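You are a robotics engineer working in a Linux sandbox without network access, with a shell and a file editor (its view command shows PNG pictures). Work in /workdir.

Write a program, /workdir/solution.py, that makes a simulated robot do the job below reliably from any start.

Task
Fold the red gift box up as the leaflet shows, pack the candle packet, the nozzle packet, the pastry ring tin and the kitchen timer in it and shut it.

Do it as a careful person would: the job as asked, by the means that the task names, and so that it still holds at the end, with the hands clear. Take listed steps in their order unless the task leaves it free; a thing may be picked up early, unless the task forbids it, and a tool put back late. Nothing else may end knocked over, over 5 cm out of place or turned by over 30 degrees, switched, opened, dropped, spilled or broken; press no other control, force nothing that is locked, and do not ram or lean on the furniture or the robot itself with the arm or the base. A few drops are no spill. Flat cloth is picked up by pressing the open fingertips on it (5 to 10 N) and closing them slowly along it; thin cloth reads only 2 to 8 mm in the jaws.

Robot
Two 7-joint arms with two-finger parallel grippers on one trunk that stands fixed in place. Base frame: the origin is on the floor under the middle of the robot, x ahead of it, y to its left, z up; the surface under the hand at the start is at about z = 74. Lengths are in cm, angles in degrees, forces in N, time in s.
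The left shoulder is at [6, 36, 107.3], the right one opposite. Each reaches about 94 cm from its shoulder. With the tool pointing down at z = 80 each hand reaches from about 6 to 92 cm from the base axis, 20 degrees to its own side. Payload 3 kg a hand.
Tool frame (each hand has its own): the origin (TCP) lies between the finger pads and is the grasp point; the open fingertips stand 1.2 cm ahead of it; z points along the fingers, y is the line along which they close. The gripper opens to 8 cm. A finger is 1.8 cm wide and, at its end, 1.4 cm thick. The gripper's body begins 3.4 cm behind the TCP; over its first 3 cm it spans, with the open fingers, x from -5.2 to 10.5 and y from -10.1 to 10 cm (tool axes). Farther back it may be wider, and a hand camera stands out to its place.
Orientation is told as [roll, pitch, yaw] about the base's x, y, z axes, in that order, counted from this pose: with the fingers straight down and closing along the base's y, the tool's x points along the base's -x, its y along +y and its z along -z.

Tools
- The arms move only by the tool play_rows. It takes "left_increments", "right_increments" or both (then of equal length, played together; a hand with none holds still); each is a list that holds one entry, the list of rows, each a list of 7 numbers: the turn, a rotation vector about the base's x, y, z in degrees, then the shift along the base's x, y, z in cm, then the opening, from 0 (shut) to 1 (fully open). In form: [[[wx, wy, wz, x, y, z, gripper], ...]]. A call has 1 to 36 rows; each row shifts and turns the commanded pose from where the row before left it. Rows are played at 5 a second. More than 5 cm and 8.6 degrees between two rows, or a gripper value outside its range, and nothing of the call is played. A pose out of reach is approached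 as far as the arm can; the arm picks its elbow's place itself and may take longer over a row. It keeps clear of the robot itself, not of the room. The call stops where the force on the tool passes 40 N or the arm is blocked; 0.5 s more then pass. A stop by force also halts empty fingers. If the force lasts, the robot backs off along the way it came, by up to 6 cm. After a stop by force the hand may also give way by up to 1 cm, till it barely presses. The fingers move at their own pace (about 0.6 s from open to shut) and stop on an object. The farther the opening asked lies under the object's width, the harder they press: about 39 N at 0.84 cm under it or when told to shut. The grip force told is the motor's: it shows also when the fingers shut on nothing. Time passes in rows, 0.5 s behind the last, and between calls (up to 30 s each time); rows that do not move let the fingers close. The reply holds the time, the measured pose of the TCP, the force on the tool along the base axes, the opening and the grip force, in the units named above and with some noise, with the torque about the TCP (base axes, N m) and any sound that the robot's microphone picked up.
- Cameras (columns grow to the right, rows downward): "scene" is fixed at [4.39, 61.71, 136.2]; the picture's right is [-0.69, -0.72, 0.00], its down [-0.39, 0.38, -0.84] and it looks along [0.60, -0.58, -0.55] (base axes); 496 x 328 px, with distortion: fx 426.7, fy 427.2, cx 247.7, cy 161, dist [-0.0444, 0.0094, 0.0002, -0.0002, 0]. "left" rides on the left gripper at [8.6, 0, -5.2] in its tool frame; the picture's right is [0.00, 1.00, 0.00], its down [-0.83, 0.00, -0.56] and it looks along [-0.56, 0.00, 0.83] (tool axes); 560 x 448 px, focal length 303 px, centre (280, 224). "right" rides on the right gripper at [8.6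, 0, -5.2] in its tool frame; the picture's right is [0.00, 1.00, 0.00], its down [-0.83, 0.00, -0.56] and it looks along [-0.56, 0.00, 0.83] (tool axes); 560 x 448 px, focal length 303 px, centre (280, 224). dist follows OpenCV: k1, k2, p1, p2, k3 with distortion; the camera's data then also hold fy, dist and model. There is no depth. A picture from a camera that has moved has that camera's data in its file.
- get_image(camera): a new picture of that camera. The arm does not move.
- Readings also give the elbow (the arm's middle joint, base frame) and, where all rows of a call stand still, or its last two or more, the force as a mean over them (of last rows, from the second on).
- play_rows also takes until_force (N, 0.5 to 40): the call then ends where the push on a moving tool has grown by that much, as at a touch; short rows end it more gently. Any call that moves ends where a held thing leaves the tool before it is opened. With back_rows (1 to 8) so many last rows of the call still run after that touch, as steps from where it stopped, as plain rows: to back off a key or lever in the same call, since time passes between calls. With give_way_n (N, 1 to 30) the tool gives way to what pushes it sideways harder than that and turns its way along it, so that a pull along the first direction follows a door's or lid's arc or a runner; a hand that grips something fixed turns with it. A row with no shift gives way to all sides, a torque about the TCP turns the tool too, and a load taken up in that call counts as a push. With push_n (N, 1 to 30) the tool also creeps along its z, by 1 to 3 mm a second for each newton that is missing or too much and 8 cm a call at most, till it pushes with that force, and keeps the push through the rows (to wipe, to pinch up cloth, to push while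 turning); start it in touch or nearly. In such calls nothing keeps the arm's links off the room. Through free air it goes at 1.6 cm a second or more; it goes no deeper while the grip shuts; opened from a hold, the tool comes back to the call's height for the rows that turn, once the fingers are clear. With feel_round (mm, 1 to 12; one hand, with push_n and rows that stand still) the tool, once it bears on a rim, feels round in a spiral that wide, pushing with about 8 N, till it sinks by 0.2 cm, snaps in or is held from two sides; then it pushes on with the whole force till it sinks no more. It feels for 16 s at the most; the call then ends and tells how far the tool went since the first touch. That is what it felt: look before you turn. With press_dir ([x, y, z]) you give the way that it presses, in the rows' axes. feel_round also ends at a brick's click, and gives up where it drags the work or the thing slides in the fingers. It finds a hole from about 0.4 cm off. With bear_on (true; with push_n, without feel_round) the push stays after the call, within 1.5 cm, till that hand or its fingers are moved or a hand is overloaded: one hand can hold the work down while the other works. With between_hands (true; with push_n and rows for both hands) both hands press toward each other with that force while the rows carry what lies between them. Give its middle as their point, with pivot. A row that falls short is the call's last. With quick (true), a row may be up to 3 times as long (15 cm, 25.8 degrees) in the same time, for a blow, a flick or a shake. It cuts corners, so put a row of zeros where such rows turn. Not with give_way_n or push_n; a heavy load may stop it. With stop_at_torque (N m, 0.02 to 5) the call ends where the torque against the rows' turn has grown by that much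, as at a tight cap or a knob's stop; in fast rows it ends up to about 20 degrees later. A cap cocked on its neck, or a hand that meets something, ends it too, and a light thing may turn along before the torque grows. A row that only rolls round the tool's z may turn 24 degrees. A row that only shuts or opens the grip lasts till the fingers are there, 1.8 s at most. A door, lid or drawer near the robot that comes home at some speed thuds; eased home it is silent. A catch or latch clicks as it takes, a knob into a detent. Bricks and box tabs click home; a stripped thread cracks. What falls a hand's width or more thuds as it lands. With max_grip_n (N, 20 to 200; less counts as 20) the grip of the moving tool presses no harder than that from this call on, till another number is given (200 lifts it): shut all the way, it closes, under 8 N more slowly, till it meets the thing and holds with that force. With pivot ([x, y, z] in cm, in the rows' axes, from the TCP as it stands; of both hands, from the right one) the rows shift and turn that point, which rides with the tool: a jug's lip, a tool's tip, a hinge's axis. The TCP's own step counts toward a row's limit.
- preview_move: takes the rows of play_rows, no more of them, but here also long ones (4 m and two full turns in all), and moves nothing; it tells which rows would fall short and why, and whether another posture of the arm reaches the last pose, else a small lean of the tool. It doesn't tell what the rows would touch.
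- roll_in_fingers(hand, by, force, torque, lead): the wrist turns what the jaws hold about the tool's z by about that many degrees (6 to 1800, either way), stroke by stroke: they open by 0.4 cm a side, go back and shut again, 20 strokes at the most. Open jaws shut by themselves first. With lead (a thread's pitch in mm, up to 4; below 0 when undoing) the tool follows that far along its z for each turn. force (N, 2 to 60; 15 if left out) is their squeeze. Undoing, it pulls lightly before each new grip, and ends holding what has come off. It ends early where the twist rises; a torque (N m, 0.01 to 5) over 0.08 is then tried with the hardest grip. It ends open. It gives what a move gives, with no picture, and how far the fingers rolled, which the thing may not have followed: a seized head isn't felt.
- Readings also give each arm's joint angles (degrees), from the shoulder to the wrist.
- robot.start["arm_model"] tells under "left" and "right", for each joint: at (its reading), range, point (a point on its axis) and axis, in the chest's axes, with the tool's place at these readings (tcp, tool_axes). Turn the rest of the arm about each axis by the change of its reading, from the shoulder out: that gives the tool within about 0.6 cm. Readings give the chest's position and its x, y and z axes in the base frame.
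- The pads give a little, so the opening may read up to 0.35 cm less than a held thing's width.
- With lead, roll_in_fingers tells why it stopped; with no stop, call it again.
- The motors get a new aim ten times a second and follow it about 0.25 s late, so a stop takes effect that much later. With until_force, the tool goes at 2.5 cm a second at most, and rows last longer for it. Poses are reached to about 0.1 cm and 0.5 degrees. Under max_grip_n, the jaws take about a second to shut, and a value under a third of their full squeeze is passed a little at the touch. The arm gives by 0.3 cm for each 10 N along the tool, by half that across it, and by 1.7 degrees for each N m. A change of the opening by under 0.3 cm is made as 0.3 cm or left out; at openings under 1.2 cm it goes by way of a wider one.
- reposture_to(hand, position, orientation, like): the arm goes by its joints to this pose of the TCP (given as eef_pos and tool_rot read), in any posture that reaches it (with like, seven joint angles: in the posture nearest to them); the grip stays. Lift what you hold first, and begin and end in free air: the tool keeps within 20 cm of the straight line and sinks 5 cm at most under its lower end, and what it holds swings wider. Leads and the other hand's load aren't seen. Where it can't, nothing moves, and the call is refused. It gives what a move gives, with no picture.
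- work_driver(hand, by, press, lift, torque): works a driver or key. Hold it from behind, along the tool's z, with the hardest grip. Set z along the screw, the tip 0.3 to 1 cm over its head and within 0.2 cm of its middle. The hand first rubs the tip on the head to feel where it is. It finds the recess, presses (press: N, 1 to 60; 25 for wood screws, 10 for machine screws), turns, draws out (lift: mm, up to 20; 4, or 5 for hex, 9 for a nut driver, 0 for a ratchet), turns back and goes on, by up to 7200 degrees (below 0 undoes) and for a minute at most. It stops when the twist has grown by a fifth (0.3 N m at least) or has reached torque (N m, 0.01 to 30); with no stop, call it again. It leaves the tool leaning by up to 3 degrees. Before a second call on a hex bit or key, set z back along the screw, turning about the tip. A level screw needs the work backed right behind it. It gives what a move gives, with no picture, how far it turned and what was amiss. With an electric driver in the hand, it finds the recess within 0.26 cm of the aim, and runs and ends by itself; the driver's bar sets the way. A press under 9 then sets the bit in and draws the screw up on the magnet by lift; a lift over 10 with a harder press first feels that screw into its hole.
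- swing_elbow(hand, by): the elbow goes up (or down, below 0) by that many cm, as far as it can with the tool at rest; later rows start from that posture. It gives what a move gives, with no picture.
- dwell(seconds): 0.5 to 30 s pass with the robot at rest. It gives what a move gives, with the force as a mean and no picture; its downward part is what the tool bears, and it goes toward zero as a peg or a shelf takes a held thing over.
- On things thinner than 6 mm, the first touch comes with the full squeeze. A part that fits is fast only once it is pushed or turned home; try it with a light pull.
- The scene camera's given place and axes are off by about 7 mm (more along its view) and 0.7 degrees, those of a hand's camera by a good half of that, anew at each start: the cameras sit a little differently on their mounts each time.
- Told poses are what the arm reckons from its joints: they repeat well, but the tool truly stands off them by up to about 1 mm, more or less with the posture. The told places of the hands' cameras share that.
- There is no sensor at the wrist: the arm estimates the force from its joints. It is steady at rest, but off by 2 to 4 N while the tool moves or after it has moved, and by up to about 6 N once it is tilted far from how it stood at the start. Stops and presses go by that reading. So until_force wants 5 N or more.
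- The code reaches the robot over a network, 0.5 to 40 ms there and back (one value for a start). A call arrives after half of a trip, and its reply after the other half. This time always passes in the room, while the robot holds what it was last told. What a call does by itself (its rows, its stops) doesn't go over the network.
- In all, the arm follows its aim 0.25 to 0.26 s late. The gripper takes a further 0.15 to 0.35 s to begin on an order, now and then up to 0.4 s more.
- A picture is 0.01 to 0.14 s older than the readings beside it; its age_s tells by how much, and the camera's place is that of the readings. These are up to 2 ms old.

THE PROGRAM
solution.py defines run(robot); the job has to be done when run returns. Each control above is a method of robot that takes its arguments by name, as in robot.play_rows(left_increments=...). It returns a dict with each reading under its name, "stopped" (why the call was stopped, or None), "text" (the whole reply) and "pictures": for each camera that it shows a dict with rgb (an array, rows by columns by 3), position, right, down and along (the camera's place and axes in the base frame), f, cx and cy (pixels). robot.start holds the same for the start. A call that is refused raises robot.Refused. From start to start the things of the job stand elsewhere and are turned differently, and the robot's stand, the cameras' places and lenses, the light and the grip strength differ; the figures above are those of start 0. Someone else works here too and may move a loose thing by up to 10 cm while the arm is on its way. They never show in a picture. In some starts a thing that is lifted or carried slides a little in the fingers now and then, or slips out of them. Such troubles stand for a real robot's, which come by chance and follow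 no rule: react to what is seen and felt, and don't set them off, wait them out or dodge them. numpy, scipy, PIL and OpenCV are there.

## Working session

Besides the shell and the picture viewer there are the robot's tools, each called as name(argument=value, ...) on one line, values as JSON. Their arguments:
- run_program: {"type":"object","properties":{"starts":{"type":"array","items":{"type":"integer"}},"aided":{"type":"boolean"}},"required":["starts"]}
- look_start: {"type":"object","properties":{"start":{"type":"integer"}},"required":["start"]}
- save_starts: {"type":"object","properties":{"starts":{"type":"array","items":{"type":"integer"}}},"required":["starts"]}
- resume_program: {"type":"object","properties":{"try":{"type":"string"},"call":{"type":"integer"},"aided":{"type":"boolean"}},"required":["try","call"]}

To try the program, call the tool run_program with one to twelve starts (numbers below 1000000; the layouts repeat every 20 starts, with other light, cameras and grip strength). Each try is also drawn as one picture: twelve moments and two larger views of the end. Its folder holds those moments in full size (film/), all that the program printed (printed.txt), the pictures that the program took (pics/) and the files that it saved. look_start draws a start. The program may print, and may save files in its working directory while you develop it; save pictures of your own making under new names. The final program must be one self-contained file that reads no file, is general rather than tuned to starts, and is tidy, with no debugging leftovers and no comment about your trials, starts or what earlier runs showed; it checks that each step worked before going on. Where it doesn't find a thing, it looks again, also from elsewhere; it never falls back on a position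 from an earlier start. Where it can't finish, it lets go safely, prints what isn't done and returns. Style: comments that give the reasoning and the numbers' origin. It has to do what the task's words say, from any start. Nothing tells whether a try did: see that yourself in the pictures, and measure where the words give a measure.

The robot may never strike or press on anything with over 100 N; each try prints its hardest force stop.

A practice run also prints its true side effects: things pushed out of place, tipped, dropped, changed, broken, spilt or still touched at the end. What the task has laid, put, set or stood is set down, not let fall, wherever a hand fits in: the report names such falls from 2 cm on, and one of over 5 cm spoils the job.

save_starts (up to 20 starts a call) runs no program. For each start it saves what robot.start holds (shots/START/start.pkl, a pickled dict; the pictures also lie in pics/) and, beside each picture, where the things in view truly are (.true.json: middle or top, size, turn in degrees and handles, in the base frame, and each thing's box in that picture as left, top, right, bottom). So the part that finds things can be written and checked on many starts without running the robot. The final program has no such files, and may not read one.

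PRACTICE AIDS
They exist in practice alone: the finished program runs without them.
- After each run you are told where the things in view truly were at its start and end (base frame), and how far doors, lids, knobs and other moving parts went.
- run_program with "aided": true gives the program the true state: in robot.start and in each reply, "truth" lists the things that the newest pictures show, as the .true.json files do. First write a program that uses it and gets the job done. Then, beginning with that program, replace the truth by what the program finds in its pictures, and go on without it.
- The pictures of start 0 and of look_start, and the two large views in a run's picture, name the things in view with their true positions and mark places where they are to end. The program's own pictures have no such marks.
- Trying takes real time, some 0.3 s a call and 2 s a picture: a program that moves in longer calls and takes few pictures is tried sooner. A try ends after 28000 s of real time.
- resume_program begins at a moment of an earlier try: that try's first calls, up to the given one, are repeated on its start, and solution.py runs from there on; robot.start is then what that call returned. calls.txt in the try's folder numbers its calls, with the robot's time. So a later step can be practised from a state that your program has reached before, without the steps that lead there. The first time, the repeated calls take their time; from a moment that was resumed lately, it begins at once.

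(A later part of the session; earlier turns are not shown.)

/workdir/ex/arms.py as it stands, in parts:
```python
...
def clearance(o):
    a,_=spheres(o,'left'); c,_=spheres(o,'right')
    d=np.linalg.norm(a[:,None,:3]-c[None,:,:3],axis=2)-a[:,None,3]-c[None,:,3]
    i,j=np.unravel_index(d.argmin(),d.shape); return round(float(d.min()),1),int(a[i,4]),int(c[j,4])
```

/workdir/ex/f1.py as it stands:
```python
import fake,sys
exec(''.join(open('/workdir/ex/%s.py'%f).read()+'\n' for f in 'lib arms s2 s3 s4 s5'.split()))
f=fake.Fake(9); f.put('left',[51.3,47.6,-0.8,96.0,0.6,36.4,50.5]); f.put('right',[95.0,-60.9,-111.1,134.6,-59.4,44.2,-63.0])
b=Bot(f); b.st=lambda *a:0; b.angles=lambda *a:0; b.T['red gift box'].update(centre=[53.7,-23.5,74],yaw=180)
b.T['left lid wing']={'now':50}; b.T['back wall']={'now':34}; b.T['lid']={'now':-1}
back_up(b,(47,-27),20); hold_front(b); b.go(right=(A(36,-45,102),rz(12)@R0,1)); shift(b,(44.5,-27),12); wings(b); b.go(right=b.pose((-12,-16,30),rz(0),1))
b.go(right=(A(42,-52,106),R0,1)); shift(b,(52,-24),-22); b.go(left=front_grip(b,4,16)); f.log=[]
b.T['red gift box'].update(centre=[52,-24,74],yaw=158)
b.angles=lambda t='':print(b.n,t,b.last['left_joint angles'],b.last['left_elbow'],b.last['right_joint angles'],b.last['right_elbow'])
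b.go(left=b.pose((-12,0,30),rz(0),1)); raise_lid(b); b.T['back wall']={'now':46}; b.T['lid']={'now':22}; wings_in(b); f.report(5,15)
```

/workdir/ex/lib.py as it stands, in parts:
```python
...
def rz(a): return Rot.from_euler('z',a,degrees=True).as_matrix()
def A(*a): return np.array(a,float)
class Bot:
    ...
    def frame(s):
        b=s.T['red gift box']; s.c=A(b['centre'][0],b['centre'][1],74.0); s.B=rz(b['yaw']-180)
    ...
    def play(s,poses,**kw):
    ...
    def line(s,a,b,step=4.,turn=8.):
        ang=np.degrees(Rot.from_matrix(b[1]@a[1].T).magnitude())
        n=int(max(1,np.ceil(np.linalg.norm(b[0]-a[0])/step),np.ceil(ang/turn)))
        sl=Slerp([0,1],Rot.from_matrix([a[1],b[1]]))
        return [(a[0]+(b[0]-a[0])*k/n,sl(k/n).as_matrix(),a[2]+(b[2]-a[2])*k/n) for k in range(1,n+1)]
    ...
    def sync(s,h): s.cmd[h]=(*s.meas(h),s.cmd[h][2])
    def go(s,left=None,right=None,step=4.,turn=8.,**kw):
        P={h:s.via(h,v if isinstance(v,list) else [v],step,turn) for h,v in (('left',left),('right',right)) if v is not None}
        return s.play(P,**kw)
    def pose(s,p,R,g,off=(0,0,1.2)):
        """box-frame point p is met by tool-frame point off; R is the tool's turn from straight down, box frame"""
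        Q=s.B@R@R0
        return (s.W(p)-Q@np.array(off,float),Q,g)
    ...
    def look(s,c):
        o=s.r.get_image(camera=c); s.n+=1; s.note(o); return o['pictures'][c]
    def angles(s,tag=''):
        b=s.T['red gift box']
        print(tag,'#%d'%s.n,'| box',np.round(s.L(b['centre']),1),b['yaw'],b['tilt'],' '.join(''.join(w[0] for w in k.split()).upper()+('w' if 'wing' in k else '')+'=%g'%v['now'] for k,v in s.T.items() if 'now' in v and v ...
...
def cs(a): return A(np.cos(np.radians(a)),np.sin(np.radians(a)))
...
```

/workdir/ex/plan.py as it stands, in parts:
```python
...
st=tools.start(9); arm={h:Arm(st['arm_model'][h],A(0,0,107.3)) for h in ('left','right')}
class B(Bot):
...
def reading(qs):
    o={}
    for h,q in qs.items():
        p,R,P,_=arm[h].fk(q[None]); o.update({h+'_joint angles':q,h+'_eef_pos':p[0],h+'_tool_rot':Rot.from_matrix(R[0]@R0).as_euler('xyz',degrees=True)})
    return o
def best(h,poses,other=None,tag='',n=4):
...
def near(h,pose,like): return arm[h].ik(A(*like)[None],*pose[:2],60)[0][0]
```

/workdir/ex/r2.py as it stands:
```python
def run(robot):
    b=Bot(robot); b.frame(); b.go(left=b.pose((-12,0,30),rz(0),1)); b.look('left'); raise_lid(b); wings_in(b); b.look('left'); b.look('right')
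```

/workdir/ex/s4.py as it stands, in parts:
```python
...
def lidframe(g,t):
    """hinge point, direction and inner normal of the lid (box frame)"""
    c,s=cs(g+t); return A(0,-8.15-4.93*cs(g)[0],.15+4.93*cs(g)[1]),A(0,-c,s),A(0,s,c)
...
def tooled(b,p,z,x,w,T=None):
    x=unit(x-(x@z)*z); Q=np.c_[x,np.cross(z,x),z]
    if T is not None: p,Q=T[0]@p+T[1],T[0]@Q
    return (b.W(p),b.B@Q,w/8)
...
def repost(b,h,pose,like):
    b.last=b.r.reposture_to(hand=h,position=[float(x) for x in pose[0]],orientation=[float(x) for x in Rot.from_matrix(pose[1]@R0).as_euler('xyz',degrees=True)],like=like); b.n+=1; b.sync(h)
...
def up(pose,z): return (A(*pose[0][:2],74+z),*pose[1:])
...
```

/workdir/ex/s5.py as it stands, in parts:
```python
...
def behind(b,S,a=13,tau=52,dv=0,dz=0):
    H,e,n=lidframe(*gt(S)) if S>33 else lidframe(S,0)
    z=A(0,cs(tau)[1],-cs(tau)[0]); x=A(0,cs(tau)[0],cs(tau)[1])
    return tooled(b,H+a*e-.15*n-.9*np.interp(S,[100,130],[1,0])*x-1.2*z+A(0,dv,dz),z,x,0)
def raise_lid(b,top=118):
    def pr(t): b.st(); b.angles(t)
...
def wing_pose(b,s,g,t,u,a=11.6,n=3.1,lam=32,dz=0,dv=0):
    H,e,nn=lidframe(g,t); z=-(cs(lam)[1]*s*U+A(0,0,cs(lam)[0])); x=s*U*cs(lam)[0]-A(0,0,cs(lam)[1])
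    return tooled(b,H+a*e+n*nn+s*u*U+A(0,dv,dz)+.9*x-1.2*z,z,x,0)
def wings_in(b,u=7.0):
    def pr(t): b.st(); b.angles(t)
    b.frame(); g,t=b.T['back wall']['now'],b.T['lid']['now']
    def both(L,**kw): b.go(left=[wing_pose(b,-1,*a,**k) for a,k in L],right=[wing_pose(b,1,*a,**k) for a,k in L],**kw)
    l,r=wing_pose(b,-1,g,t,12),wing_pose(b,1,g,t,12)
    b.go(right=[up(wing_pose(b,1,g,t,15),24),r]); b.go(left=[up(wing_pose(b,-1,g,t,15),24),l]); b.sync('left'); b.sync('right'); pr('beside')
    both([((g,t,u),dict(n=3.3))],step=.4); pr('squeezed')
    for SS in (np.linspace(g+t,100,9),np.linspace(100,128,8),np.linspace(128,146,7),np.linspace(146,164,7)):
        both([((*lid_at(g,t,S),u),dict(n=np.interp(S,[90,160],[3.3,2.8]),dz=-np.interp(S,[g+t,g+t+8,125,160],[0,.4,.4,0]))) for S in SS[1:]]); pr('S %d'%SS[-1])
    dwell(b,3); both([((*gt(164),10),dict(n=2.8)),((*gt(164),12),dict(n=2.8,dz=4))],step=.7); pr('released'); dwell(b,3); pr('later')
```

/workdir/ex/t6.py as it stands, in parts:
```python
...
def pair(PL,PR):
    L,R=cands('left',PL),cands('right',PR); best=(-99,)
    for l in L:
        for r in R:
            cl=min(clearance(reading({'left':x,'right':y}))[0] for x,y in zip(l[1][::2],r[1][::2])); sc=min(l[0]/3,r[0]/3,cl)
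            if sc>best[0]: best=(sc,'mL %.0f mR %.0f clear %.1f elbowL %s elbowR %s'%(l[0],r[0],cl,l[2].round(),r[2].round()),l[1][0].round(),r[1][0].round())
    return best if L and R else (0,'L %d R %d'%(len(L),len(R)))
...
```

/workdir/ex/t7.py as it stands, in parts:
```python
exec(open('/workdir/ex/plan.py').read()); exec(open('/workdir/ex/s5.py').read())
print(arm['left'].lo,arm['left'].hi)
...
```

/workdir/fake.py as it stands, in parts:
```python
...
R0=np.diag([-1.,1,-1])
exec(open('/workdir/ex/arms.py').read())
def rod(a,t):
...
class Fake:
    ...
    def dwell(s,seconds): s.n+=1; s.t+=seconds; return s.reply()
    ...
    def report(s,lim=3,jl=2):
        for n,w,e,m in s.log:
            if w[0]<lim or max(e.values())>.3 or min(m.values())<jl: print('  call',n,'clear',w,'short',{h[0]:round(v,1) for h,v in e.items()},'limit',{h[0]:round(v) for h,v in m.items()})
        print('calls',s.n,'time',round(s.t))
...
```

```bash
cd /workdir; python - <<'EOF'
s=open('ex/s5.py').read()
s=s.replace("b.go(right=[up(wing_pose(b,1,g,t,15),24),r]); b.go(left=[up(wing_pose(b,-1,g,t,15),24),l]);","repost(b,'right',up(wing_pose(b,1,g,t,16),30),[-46,28,43,113,-8,76,-155]); b.look('right'); g,t=b.T['back wall']['now'],b.T['lid']['now']; pr('seen'); b.go(right=[wing_pose(b,1,g,t,15),wing_pose(b,1,g,t,12)]); b.go(left=[b.pose((-17,6,20),rz(0),0),wing_pose(b,-1,g,t,16),wing_pose(b,-1,g,t,12)]);")
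open('ex/s5.py','w').write(s)
s=open('ex/f1.py').read()
open('ex/r2.py','w').write('''def run(robot):
    b=Bot(robot); b.frame(); b.go(left=b.pose((-12,0,30),rz(0),1)); b.look('left'); repost(b,'right',up(behind(b,14,dv=-7),26),[-36,26,-11,138,59,64,14]); raise_lid(b); wings_in(b); b.look('left'); b.look('right')
''')
s=s.replace("raise_lid(b); b.T","repost(b,'right',up(behind(b,14,dv=-7),26),[-36,26,-11,138,59,64,14]); raise_lid(b); b.T")
open('ex/f1.py','w').write(s)
EOF
python ex/f1.py | tail -32 | cut -c1-200
```

```text
51 under [38.9, 53.2, 10.4, 82.1, -11.6, 45.8, 31.3] [28.6, 15.9, 119.7] [-30.6, 23.3, -6.5, 143.0, 67.2, 58.9, 14.9] [22.7, -47.0, 133.1]
52 80 [38.9, 53.2, 10.4, 82.1, -11.6, 45.8, 31.3] [28.6, 15.9, 119.7] [-20.3, -1.8, 1.5, 152.8, 71.7, 56.0, 35.7] [12.9, -38.3, 139.1]
  CLEAR 53 (2.4, 8, 10)
54 top [38.9, 53.2, 10.4, 82.1, -11.6, 45.8, 31.3] [28.6, 15.9, 119.7] [-11.9, 1.3, 9.9, 149.6, 85.0, 47.8, 38.0] [14.9, -36.4, 138.7]
55 rest [38.9, 53.2, 10.4, 82.1, -11.6, 45.8, 31.3] [28.6, 15.9, 119.7] [-26.0, 5.5, -4.2, 150.5, 65.9, 59.2, 27.9] [15.8, -41.5, 138.0]
57 let go [38.0, 45.0, 11.7, 84.1, -10.4, 52.0, 30.8] [27.1, 17.4, 123.9] [-31.6, -16.9, -9.2, 147.1, 47.6, 76.6, 48.8] [4.1, -36.4, 139.9]
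59 seen [38.0, 45.0, 11.7, 84.1, -10.4, 52.0, 30.8] [27.1, 17.4, 123.9] [-40.9, 33.7, 42.1, 82.7, -9.6, 101.5, -155.4] [26.7, -46.6, 130.2]
61 beside [67.1, 36.0, 2.1, 98.0, -48.8, 32.4, 85.5] [15.6, 12.7, 128.0] [-43.3, 35.8, 40.7, 101.9, -12.2, 81.3, -154.8] [26.8, -48.2, 129.3]
62 squeezed [63.6, 41.2, 3.0, 89.6, -45.9, 33.5, 79.0] [17.6, 11.6, 125.7] [-47.1, 28.3, 43.6, 113.9, -8.8, 76.1, -155.3] [24.0, -47.0, 132.3]
63 S 100 [60.0, 33.5, -0.2, 103.7, -50.3, 24.9, 80.9] [18.2, 14.9, 129.1] [-39.2, 33.9, 44.3, 108.3, -8.8, 76.1, -147.7] [27.1, -45.8, 130.2]
64 S 128 [59.1, 32.8, -5.1, 110.4, -56.9, 17.1, 85.7] [19.0, 15.8, 129.4] [-32.0, 41.2, 42.8, 102.9, -10.8, 74.0, -142.5] [30.5, -44.7, 127.1]
65 S 146 [60.1, 35.3, -8.8, 111.3, -61.8, 12.8, 90.6] [19.5, 15.0, 128.4] [-28.5, 45.7, 41.3, 100.2, -12.4, 71.9, -140.8] [32.3, -44.1, 124.9]
66 S 164 [62.2, 39.8, -12.4, 109.6, -66.2, 9.4, 96.3] [19.9, 13.5, 126.4] [-26.3, 49.9, 39.5, 98.5, -14.0, 69.5, -140.3] [33.7, -43.8, 122.8]
68 released [66.6, 29.6, -13.8, 119.9, -68.5, 11.3, 99.7] [16.8, 16.1, 130.8] [-24.4, 51.9, 39.0, 86.1, -13.6, 79.3, -142.0] [34.4, -43.2, 121.8]
69 later [66.6, 29.6, -13.8, 119.9, -68.5, 11.3, 99.7] [16.8, 16.1, 130.8] [-24.4, 51.9, 39.0, 86.1, -13.6, 79.3, -142.0] [34.4, -43.2, 121.8]
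  call 53 clear (2.4, 8, 10) short {'r': np.float64(0.0)} limit {'l': 46, 'r': 21}
  call 55 clear (2.4, 8, 10) short {'r': np.float64(0.0)} limit {'l': 46, 'r': 21}
calls 69 time 157
```

```bash
cd /workdir; sh mk.sh ex/s2.py ex/s3.py ex/s4.py ex/s5.py ex/r2.py
```

```text
(no output)
```

resume_program(try="045_start9", call=171, aided=true)

```text
start 9: the program ran to its end; ended at 429 s after 26 calls; force stops 0; side effects: none; picture: runs/048_start9/film.png
truly, at the start (base frame, cm): red gift box middle [51.3, -20.3, 74.1], turned 175.0 degrees; candle packet middle [52.9, 28.6, 75.4], turned -85.0 degrees; red gift box inside top [51.3, -20.5, 74.3], turned 175.0 degrees; nozzle packet middle [46.8, 14.3, 75.4], turned -80.0 degrees; pastry ring tin middle [45.2, 27.7, 75.4], turned -173.0 degrees; kitchen timer middle [54.5, 15.2, 75.4], turned -173.0 degrees; white goods tray middle [50.0, 21.2, 74.6], turned -173.0 degrees; red gift box right side middle [41.2, -19.4, 74.1], turned to -0.0 degrees (shut 90.0, open 0.0); red gift box back wall middle [50.4, -30.9, 74.1], turned to -0.0 degrees (shut 90.0, open 0.0); red gift box left side middle [61.4, -21.2, 74.1], turned to -0.0 degrees (shut 90.0, open 0.0); red gift box front wall middle [52.2, -9.7, 74.1], turned to -0.0 degrees (shut 90.0, open 0.0); red gift box right back ear middle [40.3, -30.0, 74.1], turned to 0.0 degrees (shut 90.0, open 0.0); red gift box wall top middle [52.5, -6.9, 74.1], turned to -0.0 degrees (shut 90.0, open 0.0); red gift box right front ear middle [42.2, -8.7, 74.1], turned to -0.0 degrees (shut 90.0, open 0.0); red gift box left back ear middle [60.5, -31.7, 74.1], turned to 0.0 degrees (shut 90.0, open 0.0); red gift box left front ear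 middle [62.3, -10.5, 74.1], turned to -0.0 degrees (shut 90.0, open 0.0)
truly, at the end (base frame, cm): red gift box middle [48.6, -21.5, 74.2], turned 160.0 degrees; red gift box inside top [48.6, -21.6, 74.3], turned 160.0 degrees; nozzle packet middle [46.8, 14.3, 75.4], turned -80.0 degrees; pastry ring tin middle [45.2, 27.7, 75.4], turned -173.0 degrees; kitchen timer middle [54.5, 15.2, 75.4], turned -173.0 degrees; red gift box right side middle [41.4, -18.9, 76.6], turned to 88.8 degrees (shut 90.0, open 0.0); red gift box wall top middle [51.3, -14.1, 79.1], turned to 82.7 degrees (shut 90.0, open 0.0); red gift box left side middle [55.9, -24.1, 76.6], turned to 88.9 degrees (shut 90.0, open 0.0); red gift box inner wall middle [51.2, -14.4, 76.7], turned to 96.4 degrees (shut 90.0, open 0.0); red gift box front wall middle [51.4, -13.8, 76.6], turned to 89.5 degrees (shut 90.0, open 0.0); red gift box right back ear middle [41.3, -27.2, 76.7], turned to 89.9 degrees (shut 90.0, open 0.0); red gift box left back ear middle [50.6, -30.7, 76.6], turned to 84.8 degrees (shut 90.0, open 0.0); red gift box back wall middle [45.2, -30.9, 75.7], turned to 39.4 degrees (shut 90.0, open 0.0); red gift box right lid wing middle [35.2, -33.9, 84.2], turned to 50.8 degrees (shut 90.0, open 0.0); red gift box left lid wing middle [50.9, -39.5, 84.2], turned to 56.0 degrees (shut 90.0, open 0.0); red gift box lid middle [42.8, -37.5, 83.0], turned to 8.5 degrees (shut 90.0, open 0.0)
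truly, parts that move: red gift box right side turns from 90 (shut) to 0 (open) degrees: -0 at the start, -0 to 89 on the way, 88.8 at the end; red gift box back wall turns from 90 (shut) to 0 (open) degrees: -0 at the start, -0 to 90.5 on the way, 39.4 at the end; red gift box left side turns from 90 (shut) to 0 (open) degrees: -0 at the start, -0 to 88.9 on the way, 88.9 at the end; red gift box front wall turns from 90 (shut) to 0 (open) degrees: -0 at the start, -0 to 89.8 on the way, 89.5 at the end; red gift box right back ear turns from 90 (shut) to 0 (open) degrees: 0 at the start, 0 to 90 on the way, 89.9 at the end; red gift box wall top turns from 90 (shut) to 0 (open) degrees: -0 at the start, -0 to 83.6 on the way, 82.7 at the end; red gift box right front ear turns from 90 (shut) to 0 (open) degrees: -0 at the start, -0 to 89.6 on the way, 89.6 at the end; red gift box left back ear turns from 90 (shut) to 0 (open) degrees: 0 at the start, 0 to 90 on the way, 84.8 at the end
.24] F [ 1.5 -1.3 -0.6] w 0.0
let go #12 | box [0.  0.  0.1] 158.0 0 WT=82.7 IW=96.4 FW=89.5 LS=88.9 RS=89 LF=52.2 RBE=90 LBE=85.3 BW=43.1 LLWw=49.9 L=9.2 RLWw=50
 t 401.8 l [ 0.02  7.9  10.77] F [ 1.1 -2.2  0.4] w 2.97 r [ 16.81 -16.4   28.96] F [-1.  -3.1  2.2] w 0.0
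seen #14 | box [0.  0.  0.1] 158.0 0 WT=82.7 IW=96.4 FW=89.5 LS=88.9 RS=89 LF=52.2 RBE=90 LBE=85.3 BW=43.1 LLWw=49.9 L=9.2 RLWw=50
  NOTE 16 left 5.91 left hand out of reach, approached as far as the arm can: row 10 (row 10: the arm would meet the other arm; short by 0.5 cm and 1.0 degrees)
 t 405.9 l [-16.75 -12.08  15.19] F [ 4.1 -1.6  0. ] w 0.0 r [ 12.74 -16.4   14.14] F [-0.6  0.2  1.2] w 0.0
beside #16 | box [0.  0.  0.1] 158.0 0 WT=82.7 IW=96.4 FW=89.5 LS=88.9 RS=89 LF=52.2 RBE=90 LBE=85.3 BW=43.1 LLWw=49.9 L=9.2 RLWw=50
 t 411.5 l [ -7.74 -16.33  14.2 ] F [ 1.3 -1.2 -0.4] w 0.0 r [  7.73 -16.14  14.32] F [-0.8  0.2  2.4] w 0.0
squeezed #17 | box [-1.5  0.6  0.1] 154.0 0 WT=82.7 IW=96.4 FW=89.5 LS=88.9 RS=89 LF=52.2 RBE=89.9 LBE=84.9 BW=40.4 LLWw=56 L=8.6 RLWw=50.8
 t 413.6 l [-7.71 -4.89 14.7 ] F [ 2.7 -2.9  1.4] w 0.0 r [ 7.81 -4.66 14.78] F [ 0.2 -1.3  1.2] w 0.0
S 100 #18 | box [-1.5  0.6  0.1] 154.0 0 WT=82.7 IW=96.4 FW=89.5 LS=88.9 RS=89 LF=52.2 RBE=89.9 LBE=84.9 BW=40.4 LLWw=56 L=8.6 RLWw=50.8
 t 415.5 l [-7.74  0.61 11.45] F [ 2.3 -1.6  1.1] w 0.0 r [ 7.7   0.76 11.51] F [-0.2 -1.4  1.4] w 0.0
S 128 #19 | box [-1.5  0.6  0.1] 154.0 0 WT=82.7 IW=96.4 FW=89.5 LS=88.9 RS=89 LF=52.2 RBE=89.9 LBE=84.9 BW=40.4 LLWw=56 L=8.6 RLWw=50.8
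 t 417.2 l [-7.7   2.74  8.45] F [ 2.   0.7 -0.2] w 0.0 r [7.65 2.92 8.54] F [-0.6 -1.2  1.8] w 0.0
S 146 #20 | box [-1.5  0.6  0.1] 154.0 0 WT=82.7 IW=96.4 FW=89.5 LS=88.9 RS=89 LF=52.2 RBE=89.9 LBE=84.9 BW=40.4 LLWw=56 L=8.6 RLWw=50.8
 t 418.9 l [-7.71  3.54  5.1 ] F [ 4.4 -0.8  2.8] w 0.0 r [7.72 3.72 5.12] F [-0.  -0.8  2.7] w 0.0
S 164 #21 | box [-1.5  0.6  0.1] 154.0 0 WT=82.7 IW=96.4 FW=89.5 LS=88.9 RS=89 LF=52.2 RBE=89.9 LBE=84.9 BW=40.4 LLWw=56 L=8.6 RLWw=50.8
 t 425.3 l [-12.72   3.56   9.05] F [ 3.3 -0.7 -1. ] w 0.0 r [12.66  3.71  9.16] F [-1.1 -1.7  0.7] w 0.0
released #23 | box [-4.1  1.1  0.2] 160.0 0 WT=82.7 IW=96.4 FW=89.5 LS=88.9 RS=88.8 LF=52.2 RBE=89.9 LBE=84.8 BW=39.4 LLWw=56 L=8.5 RLWw=50.8
 t 428.8 l [-12.7    3.58   9.06] F [ 3.4 -0.1 -0.5] w 0.0 r [12.65  3.71  9.14] F [-1.1 -1.8  0.8] w 0.0
later #24 | box [-4.1  1.1  0.2] 160.0 0 WT=82.7 IW=96.4 FW=89.5 LS=88.9 RS=88.8 LF=52.2 RBE=89.9 LBE=84.8 BW=39.4 LLWw=56 L=8.5 RLWw=50.8
```

View /workdir/runs/048_start9/film.png

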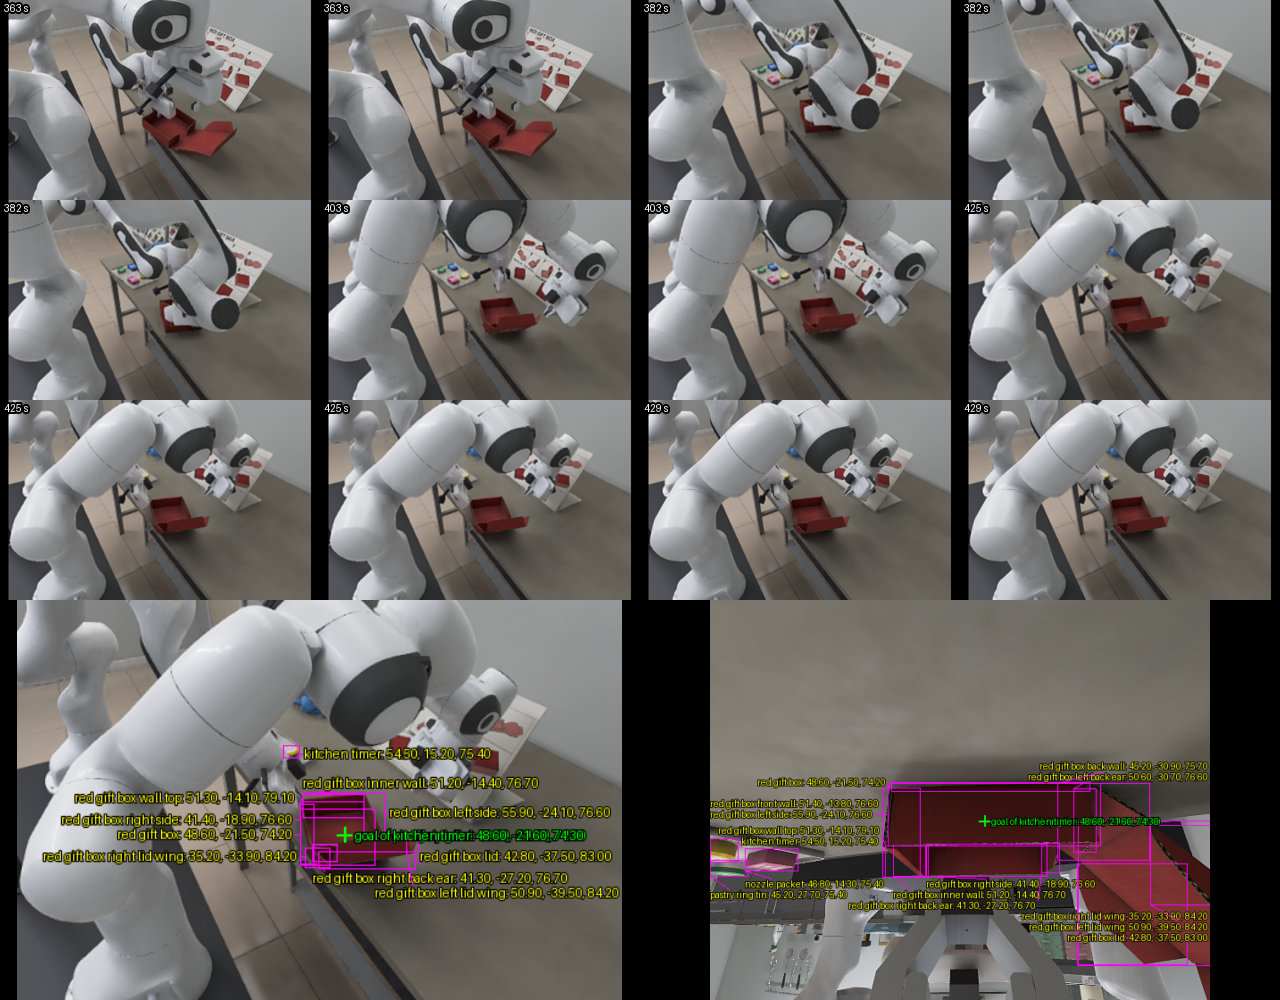

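```bash
cd /workdir; head -12 runs/048_start9/printed.txt | cut -c1-200
```

```text
 t 379.3 l [0.02 7.83 2.8 ] F [ 2.  -0.8  0. ] w 0.96 r [ -0.06 -26.17   3.58] F [ 3.1 -1.3  0. ] w 0.0
under #6 | box [0.  0.  0.2] 158.0 0 WT=83.1 IW=97.3 FW=89.6 LS=88.9 RS=89 LF=52.2 RBE=88.8 LBE=84 BW=34.9 LLWw=49.9 RLWw=50
 t 382.2 l [0.02 7.83 2.8 ] F [1.9 1.1 0.9] w 0.96 r [ -0.02 -13.74  16.36] F [ 2.2 -1.1 -0.3] w 0.0
80 #7 | box [0.  0.  0.2] 158.0 0 WT=83.1 IW=97.3 FW=89.6 LS=88.9 RS=89 LF=52.2 RBE=88.8 LBE=88.1 BW=71.1 LLWw=49.9 L=4.1 RLWw=50
  CLEAR 8 (2.4, 8, 10)
 t 389.3 l [0.02 7.86 2.8 ] F [2.1 1.  0.9] w 0.96 r [-0.02 -3.49 16.16] F [ 2.  -1.4 -0.8] w 0.0
top #9 | box [0.  0.  0.2] 158.0 0 WT=83.1 IW=97.3 FW=89.8 LS=88.9 RS=89 LF=52.2 RBE=90 LBE=90 BW=90.5 LLWw=49.9 L=23.7 RLWw=50
 t 392.6 l [0.03 7.83 2.81] F [1.3 0.2 1.1] w 0.96 r [  0.04 -20.8   12.59] F [ 2.  -0.2  0.7] w 0.0
rest #10 | box [0.  0.  0.2] 158.0 0 WT=83.1 IW=97.3 FW=89.6 LS=88.9 RS=89 LF=52.2 RBE=90 LBE=85.3 BW=43.2 LLWw=49.9 L=9.2 RLWw=50
 t 396.2 l [ 0.02  7.9  10.76] F [ 3.3 -1.   0.2] w 2.97 r [ -0.07 -25.81  29.24] F [ 1.5 -1.3 -0.6] w 0.0
let go #12 | box [0.  0.  0.1] 158.0 0 WT=82.7 IW=96.4 FW=89.5 LS=88.9 RS=89 LF=52.2 RBE=90 LBE=85.3 BW=43.1 LLWw=49.9 L=9.2 RLWw=50
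 t 401.8 l [ 0.02  7.9  10.77] F [ 1.1 -2.2  0.4] w 2.97 r [ 16.81 -16.4   28.96] F [-1.  -3.1  2.2] w 0.0
```

```bash
cd /workdir
python - <<'EOF'
s=open('ex/arms.py').read()
s=s.replace("_SP={2:","_SP={0:[(0,0,0,6),(0,-7,0,6),(0,0,-12,6),(0,0,-18,6)],1:[(0,0,7,6),(0,-6,0,6),(0,-12,0,6),(0,-17,0,6)],2:")
open('ex/arms.py','w').write(s)
EOF
cat > ex/t9.py <<'EOF'
exec(open('/workdir/ex/t6.py').read().split("if __name__")[0])
b=B((52,-24),-22)
qr=near('right',wing_pose(b,1,43,9,12),[-43.3,35.8,40.7,101.9,-12.2,81.3,-154.8])
p=wing_pose(b,-1,43,9,16)
for dv in (8,6,4.3,2,0):
    ql=near('left',(p[0]+b.B@A(0,dv,dv/4),p[1]),[67.1,36.0,2.1,98.0,-48.8,32.4,85.5]); o=reading({'left':ql,'right':qr})
    PL=arm['left'].fk(ql[None])[2][0]; PR=arm['right'].fk(qr[None])[2][0]
    print(dv,clearance(o))
print(PL.round(1)); print(PR.round(1))
EOF
python ex/t9.py
```

```text
8 (4.5, 6, 2)
6 (2.6, 6, 2)
4.3 (1.0, 6, 2)
2 (-1.1, 6, 2)
0 (-2.8, 6, 2)
[[  6.   36.  107.3]
 [  6.   36.  107.3]
 [ 12.1  17.9 132.5]
 [ 13.8  11.6 127.5]
 [ 22.8 -20.5 106.7]
 [ 22.8 -20.5 106.7]
 [ 24.8 -30.7  97.6]]
[[  6.  -36.  107.3]
 [  6.  -36.  107.3]
 [ 18.7 -49.1 133.1]
 [ 26.1 -49.2 129.4]
 [ 60.8 -48.9 111. ]
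 [ 60.8 -48.9 111. ]
 [ 63.2 -46.3  97.6]]
```

```bash
cd /workdir; cat > ex/s6.py <<'EOF'
def lid_model(S): return (min(S,90.),max(0,S-90.)) if S<60 else (lambda g:(g,S-g))(np.interp(S,[60,75,100,114],[59,71,86,90]))
def fork(b,S,psi=0,ui=3.0,a=12.3,dv=0,uo=None,lift=0):
    """open right hand: the inner fingertip's pad edge lies on the lid at (ui,a); psi tips the outer finger down beside the far wing"""
    H,e,n=lidframe(*lid_model(S)); tau=min(52,180-S)
    z0=A(0,cs(tau)[1],-cs(tau)[0]); x=A(0,cs(tau)[0],cs(tau)[1]); y=cs(psi)[0]*U+cs(psi)[1]*z0; z=cs(psi)[0]*z0-cs(psi)[1]*U
    if uo is not None: ui=uo-8*cs(psi)[0]
    p=H+a*e-(.15+lift)*n+ui*U-.9*np.interp(S,[115,128],[1,0])*x+A(0,dv,0)
    return tooled(b,p+4*y-1.2*z,z,x,8)
def near_tip(b,S,u,a=11.0,n=2.8,lam=32,kap=30,dz=0):
    H,e,nn=lidframe(*lid_model(S)); k=min(kap,180-S); d=cs(k)[0]*nn-cs(k)[1]*e
    z=cs(lam)[1]*U+cs(lam)[0]*d; x=-U*cs(lam)[0]+cs(lam)[1]*d
    return tooled(b,H+a*e+(n-1.4*cs(k)[1])*nn-u*U+.9*x-1.2*z+A(0,0,dz),z,x,0)
def side_grip(b,w,back=0,tau=35):
    z=A(0,-cs(tau)[1],-cs(tau)[0]); return tooled(b,A(-7.65,3.5,3.2)-(1.2+back)*z,z,A(0,1,0),w)
def close1(b,S0=128):
    def pr(t): b.st(); b.angles(t)
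    b.frame()
    b.go(left=[side_grip(b,3,14),side_grip(b,3,5),side_grip(b,3)],step=3); b.sync('left'); b.play({'left':[side_grip(b,0)]*3})
    b.go(right=[up(fork(b,14,dv=-7),24),fork(b,14,dv=-7),fork(b,14)]); pr('under')
    b.go(right=[fork(b,x,a=np.interp(x,[100,S0],[12.8,12])) for x in np.linspace(14,S0,26)]); dwell(b,3); pr('top')
    b.play({'left':[side_grip(b,3)]*4}); pr('opened'); b.go(left=side_grip(b,3,6)); pr('let go')
    b.go(left=[near_tip(b,S0,16,a=14),near_tip(b,S0,11.5)]); b.go(right=fork(b,S0,22,a=12,uo=10.8),step=1,turn=4); b.sync('left'); b.sync('right'); pr('beside')
    b.go(left=near_tip(b,S0,7.2),right=fork(b,S0,22,a=12,uo=7.2),step=.35); pr('squeezed')
    for SS in (np.linspace(S0,140,7),np.linspace(140,154,8)):
        b.go(left=[near_tip(b,S,7.2) for S in SS],right=[fork(b,S,22,a=12,uo=7.2) for S in SS]); pr('S %d'%SS[-1])
    b.go(left=near_tip(b,154,10),right=fork(b,154,22,a=12,uo=10),step=.5); pr('wings free')
    b.go(left=near_tip(b,154,14,dz=4),right=fork(b,154,0,a=12,ui=1),step=1,turn=4); b.go(right=[fork(b,S,0,a=12,ui=1) for S in np.linspace(154,163,6)]); pr('163')
    b.go(right=fork(b,163,0,a=12,ui=1,lift=6),step=.5); pr('lifted'); dwell(b,4); pr('later')
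EOF
cat > ex/t8.py <<'EOF'
exec(open('/workdir/ex/t6.py').read().split("if __name__")[0]); exec(open('/workdir/ex/s6.py').read())
for c,yaw in (((52,-24),-22),((52,-24),-5),((52,-20),-35),((56,-16),-22)):
    b=B(c,yaw); print(c,yaw)
    R1=[fork(b,14,dv=-7)]+[fork(b,x) for x in np.linspace(14,128,8)]; L1=[side_grip(b,0)]*9
    L2=[side_grip(b,3,6),near_tip(b,128,16,a=14),near_tip(b,128,11.5)]+[near_tip(b,S,7.2) for S in (128,140,154)]; R2=[fork(b,128)]*3+[fork(b,S,22,uo=7.2) for S in (128,140,154)]
    print(pair(L1+L2,R1+R2))
EOF
python ex/t8.py
```

```text
(52, -24) -22
(0, 'L 0 R 7')
(52, -24) -5
(0, 'L 0 R 7')
(52, -20) -35
(0, 'L 0 R 7')
(56, -16) -22
(0, 'L 0 R 7')
```

```bash
cd /workdir; cat > ex/t8.py <<'EOF'
exec(open('/workdir/ex/t6.py').read().split("if __name__")[0]); exec(open('/workdir/ex/s6.py').read())
b=B((52,-24),-22)
R1=[fork(b,14,dv=-7)]+[fork(b,x) for x in np.linspace(14,128,8)]; R2=[fork(b,S,22,uo=7.2) for S in (128,140,154)]
best('right',R1+R2,None,'R',4)
best('left',[side_grip(b,0)],None,'grip',4)
for kap in (52,30,10):
  for lam in (32,20):
    best('left',[near_tip(b,128,16,a=14,kap=kap,lam=lam)]+[near_tip(b,S,7.2,kap=kap,lam=lam) for S in (128,140,154)],None,'tip %d %d'%(kap,lam),2)
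EOF
python ex/t8.py
```

```text
R margin 35 clear 0 [15, 58, -61, 125, 87, 101, 12] -> [66, 50, -66, 121, 78, 83, 64] elbow [ 36. -36. 121.]
R margin 34 clear 0 [-10, 37, -34, 126, 71, 77, 16] -> [28, 25, -22, 123, 53, 57, 75] elbow [ 29. -45. 128.]
R margin 34 clear 0 [-37, 31, -6, 128, 59, 64, 21] -> [-3, 24, 10, 125, 39, 49, 82] elbow [ 24. -51. 130.]
R margin 29 clear 0 [-62, 32, 19, 129, 47, 55, 28] -> [-24, 27, 31, 126, 28, 44, 90] elbow [ 19. -56. 130.]
grip margin 56 clear 0 [49, 43, 1, 103, 64, 34, -118] -> [49, 43, 1, 103, 64, 34, -118] elbow [ 24.  15. 125.]
grip margin 52 clear 0 [71, 47, -25, 102, 81, 47, -122] -> [71, 47, -25, 102, 81, 47, -122] elbow [ 19.  11. 123.]
grip margin 52 clear 0 [24, 47, 28, 106, 37, 22, -104] -> [24, 47, 28, 106, 37, 22, -104] elbow [ 30.  21. 124.]
grip margin 46 clear 0 [12, 53, 39, 108, 12, 18, -87] -> [12, 53, 39, 108, 12, 18, -87] elbow [ 33.  25. 121.]
tip 52 32 margin 39 clear 0 [125, 41, -58, 129, 43, 10, 17] -> [100, 50, -41, 113, 45, 6, 10] elbow [ -2.  12. 128.]
tip 52 32 margin 36 clear 0 [96, 23, -38, 129, -42, 10, 82] -> [80, 40, -29, 115, -31, 3, 70] elbow [  9.  17. 134.]
tip 52 20 margin 48 clear 0 [60, 19, 0, 126, -32, 23, 66] -> [55, 36, -2, 110, -30, 19, 59] elbow [ 15.  20. 135.]
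tip 52 20 margin 48 clear 0 [115, 32, -53, 126, 28, 22, 24] -> [93, 45, -37, 110, 35, 20, 15] elbow [  3.  14. 132.]
tip 30 32 margin 39 clear 0 [88, 24, -23, 120, -49, 38, 78] -> [75, 39, -24, 113, -44, 6, 80] elbow [ 10.  16. 133.]
tip 30 32 margin 35 clear 0 [129, 47, -64, 124, 7, 27, 41] -> [93, 45, -36, 116, 19, 2, 30] elbow [ -4.  11. 126.]
tip 30 20 margin 52 clear 0 [71, 24, -6, 115, -38, 48, 67] -> [56, 36, -2, 110, -30, 19, 59] elbow [ 13.  17. 133.]
tip 30 20 margin 50 clear 0 [112, 35, -50, 117, -6, 40, 46] -> [83, 40, -27, 112, 15, 17, 28] elbow [  3.  13. 130.]
tip 10 32 margin 51 clear 0 [105, 35, -37, 113, -39, 53, 66] -> [88, 43, -33, 110, -32, 20, 67] elbow [  5.  12. 129.]
tip 10 32 margin 38 clear 0 [82, 30, -12, 111, -53, 61, 73] -> [69, 38, -13, 107, -54, 28, 81] elbow [ 11.  14. 131.]
tip 10 20 margin 52 clear 0 [70, 32, 1, 103, -45, 71, 67] -> [56, 39, 2, 102, -43, 39, 66] elbow [ 14.  13. 130.]
tip 10 20 margin 50 clear 0 [93, 35, -25, 104, -32, 64, 59] -> [76, 41, -20, 104, -22, 33, 54] elbow [  8.  12. 129.]
```

```bash
cd /workdir; cat > ex/t8.py <<'EOF'
exec(open('/workdir/ex/t6.py').read().split("if __name__")[0]); exec(open('/workdir/ex/s6.py').read())
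for c,yaw in (((52,-24),-22),((52,-24),-5),((52,-20),-35)):
  for kap,lam in ((30,32),(30,22),(10,25)):
    b=B(c,yaw); nt=lambda *a,**k:near_tip(b,*a,kap=kap,lam=lam,**k)
    R1=[fork(b,14,dv=-7)]+[fork(b,x) for x in np.linspace(14,128,8)]; L1=[side_grip(b,0)]*9
    L2=b.line(side_grip(b,3,6),nt(128,16,a=14),9,15)+[nt(128,11.5)]; R2=[fork(b,128)]*len(L2)+[fork(b,S,22,uo=7.2) for S in (128,140,154)]; L2+=[nt(S,7.2) for S in (128,140,154)]
    print(c,yaw,kap,lam,pair(L1+L2,R1+R2))
EOF
python ex/t8.py
```

```text
(52, -24) -22 30 32 (4.1, 'mL 26 mR 35 clear 4.1 elbowL [ 23.  14. 125.] elbowR [ 36. -36. 121.]', array([  53.,   43.,   -4.,  103.,   68.,   36., -119.]), array([ 15.,  58., -61., 125.,  87., 101.,  12.]))
(52, -24) -22 30 22 (3.0, 'mL 35 mR 35 clear 3.0 elbowL [ 29.  20. 124.] elbowR [ 36. -36. 121.]', array([  29.,   46.,   23.,  105.,   43.,   24., -108.]), array([ 15.,  58., -61., 125.,  87., 101.,  12.]))
(52, -24) -22 10 25 (2.8, 'mL 34 mR 34 clear 2.8 elbowL [ 37.  30. 116.] elbowR [ 34. -39. 124.]', array([ -1.,  64.,  51., 107., -28.,  20., -60.]), array([  8.,  49., -53., 126.,  81.,  91.,  13.]))
(52, -24) -5 30 32 (4.1, 'mL 22 mR 45 clear 4.1 elbowL [ 19.  11. 125.] elbowR [ 35. -42. 121.]', array([  67.,   44.,  -13.,  104.,   87.,   29., -114.]), array([ -1.,  54., -42., 101.,  70.,  94.,  18.]))
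(52, -24) -5 30 22 (3.0, 'mL 33 mR 47 clear 3.0 elbowL [ 36.  28. 116.] elbowR [ 33. -46. 123.]', array([  4.,  63.,  46., 108., -54.,   8., -19.]), array([-13.,  48., -27., 102.,  61.,  85.,  22.]))
(52, -24) -5 10 25 (2.8, 'mL 36 mR 47 clear 2.8 elbowL [ 36.  28. 116.] elbowR [ 33. -46. 123.]', array([  4.,  63.,  46., 108., -54.,   8., -19.]), array([-13.,  48., -27., 102.,  61.,  85.,  22.]))
(52, -20) -35 30 32 (4.1, 'mL 27 mR 19 clear 4.1 elbowL [ 18.   9. 122.] elbowR [ 28. -39. 131.]', array([  77.,   52.,  -41.,  102.,   83.,   65., -134.]), array([ 10.,  33., -51., 148.,  87.,  77.,   9.]))
(52, -20) -35 30 22 (3.0, 'mL 32 mR 19 clear 3.0 elbowL [ 30.  22. 125.] elbowR [ 28. -39. 131.]', array([  24.,   44.,   21.,  106.,   37.,   35., -117.]), array([ 10.,  33., -51., 148.,  87.,  77.,   9.]))
(52, -20) -35 10 25 (2.8, 'mL 25 mR 19 clear 2.8 elbowL [ 38.  37. 112.] elbowR [ 28. -39. 131.]', array([-14.,  74.,  61., 105., -41.,  37., -68.]), array([ 10.,  33., -51., 148.,  87.,  77.,   9.]))
```

```bash
cd /workdir; cat > ex/r2.py <<'EOF'
def run(robot):
    b=Bot(robot); b.frame(); b.go(left=b.pose((-12,0,30),rz(0),1)); b.look('left'); repost(b,'left',side_grip(b,3,16),[53,43,-4,103,68,36,-119]); repost(b,'right',up(fork(b,14,dv=-7),24),[-5,40,-38,126,75,80,15]); close1(b); b.look('left'); b.look('right')
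EOF
python - <<'EOF'
s=open('ex/f1.py').read()
s=s.replace('s5','s5 s6'); i=s.index("b.go(left=b.pose((-12,0,30)")
s=s[:i]+"b.go(left=b.pose((-12,0,30),rz(0),1)); repost(b,'left',side_grip(b,3,16),[53,43,-4,103,68,36,-119]); repost(b,'right',up(fork(b,14,dv=-7),24),[-5,40,-38,126,75,80,15]); close1(b); f.report(5,15)\n"
s=s.replace("b.last['left_elbow'],","").replace(",b.last['right_elbow']","")
open('ex/f1.py','w').write(s)
EOF
python ex/f1.py | tail -26 | cut -c1-200; sh mk.sh ex/s2.py ex/s3.py ex/s4.py ex/s5.py ex/s6.py ex/r2.py
```

```text
52 under [52.9, 43.3, -4.1, 102.5, 67.7, 36.2, -119.1] [1.8, 35.9, -36.8, 130.7, 78.4, 75.4, 17.0]
54 top [52.9, 43.3, -4.1, 102.5, 67.7, 36.2, -119.1] [26.6, 15.1, -29.4, 135.9, 87.6, 54.5, 39.7]
55 opened [52.9, 43.3, -4.1, 102.5, 67.7, 36.2, -119.1] [26.6, 15.1, -29.4, 135.9, 87.6, 54.5, 39.7]
56 let go [51.9, 35.4, -6.6, 108.3, 64.5, 39.6, -117.9] [26.6, 15.1, -29.4, 135.9, 87.6, 54.5, 39.7]
58 beside [128.3, 71.4, -69.8, 110.7, 44.7, 36.6, 17.4] [21.4, 27.0, -29.2, 120.7, 69.8, 77.0, 49.7]
59 squeezed [121.1, 73.0, -69.0, 103.4, 44.0, 37.5, 16.5] [23.7, 22.3, -29.2, 127.7, 70.1, 73.8, 48.2]
60 S 140 [117.5, 65.6, -61.7, 108.7, 55.0, 25.7, 9.0] [29.3, 23.4, -29.4, 126.1, 64.5, 65.5, 58.9]
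61 S 154 [109.4, 58.6, -50.5, 110.1, 67.8, 14.5, -3.5] [35.4, 27.1, -30.3, 122.9, 56.2, 59.5, 72.4]
62 wings free [112.9, 56.3, -50.4, 114.6, 69.0, 12.5, -3.7] [33.2, 30.5, -30.4, 117.6, 55.7, 62.3, 72.8]
64 163 [123.3, 50.9, -57.1, 123.3, 65.6, 13.7, 0.0] [46.7, 23.2, -31.9, 132.0, 58.8, 29.5, 77.5]
65 lifted [123.3, 50.9, -57.1, 123.3, 65.6, 13.7, 0.0] [50.8, 13.1, -39.0, 136.0, 45.4, 31.7, 86.4]
66 later [123.3, 50.9, -57.1, 123.3, 65.6, 13.7, 0.0] [50.8, 13.1, -39.0, 136.0, 45.4, 31.7, 86.4]
  call 59 clear (4.2, 11, 8) short {'l': np.float64(0.0), 'r': np.float64(0.0)} limit {'l': 26, 'r': 46}
  call 60 clear (4.2, 11, 8) short {'l': np.float64(0.0), 'r': np.float64(0.0)} limit {'l': 26, 'r': 46}
  call 61 clear (4.0, 11, 8) short {'l': np.float64(0.0), 'r': np.float64(0.0)} limit {'l': 33, 'r': 47}
  call 62 clear (4.8, 11, 8) short {'l': np.float64(0.0), 'r': np.float64(0.0)} limit {'l': 41, 'r': 46}
calls 66 time 151
```

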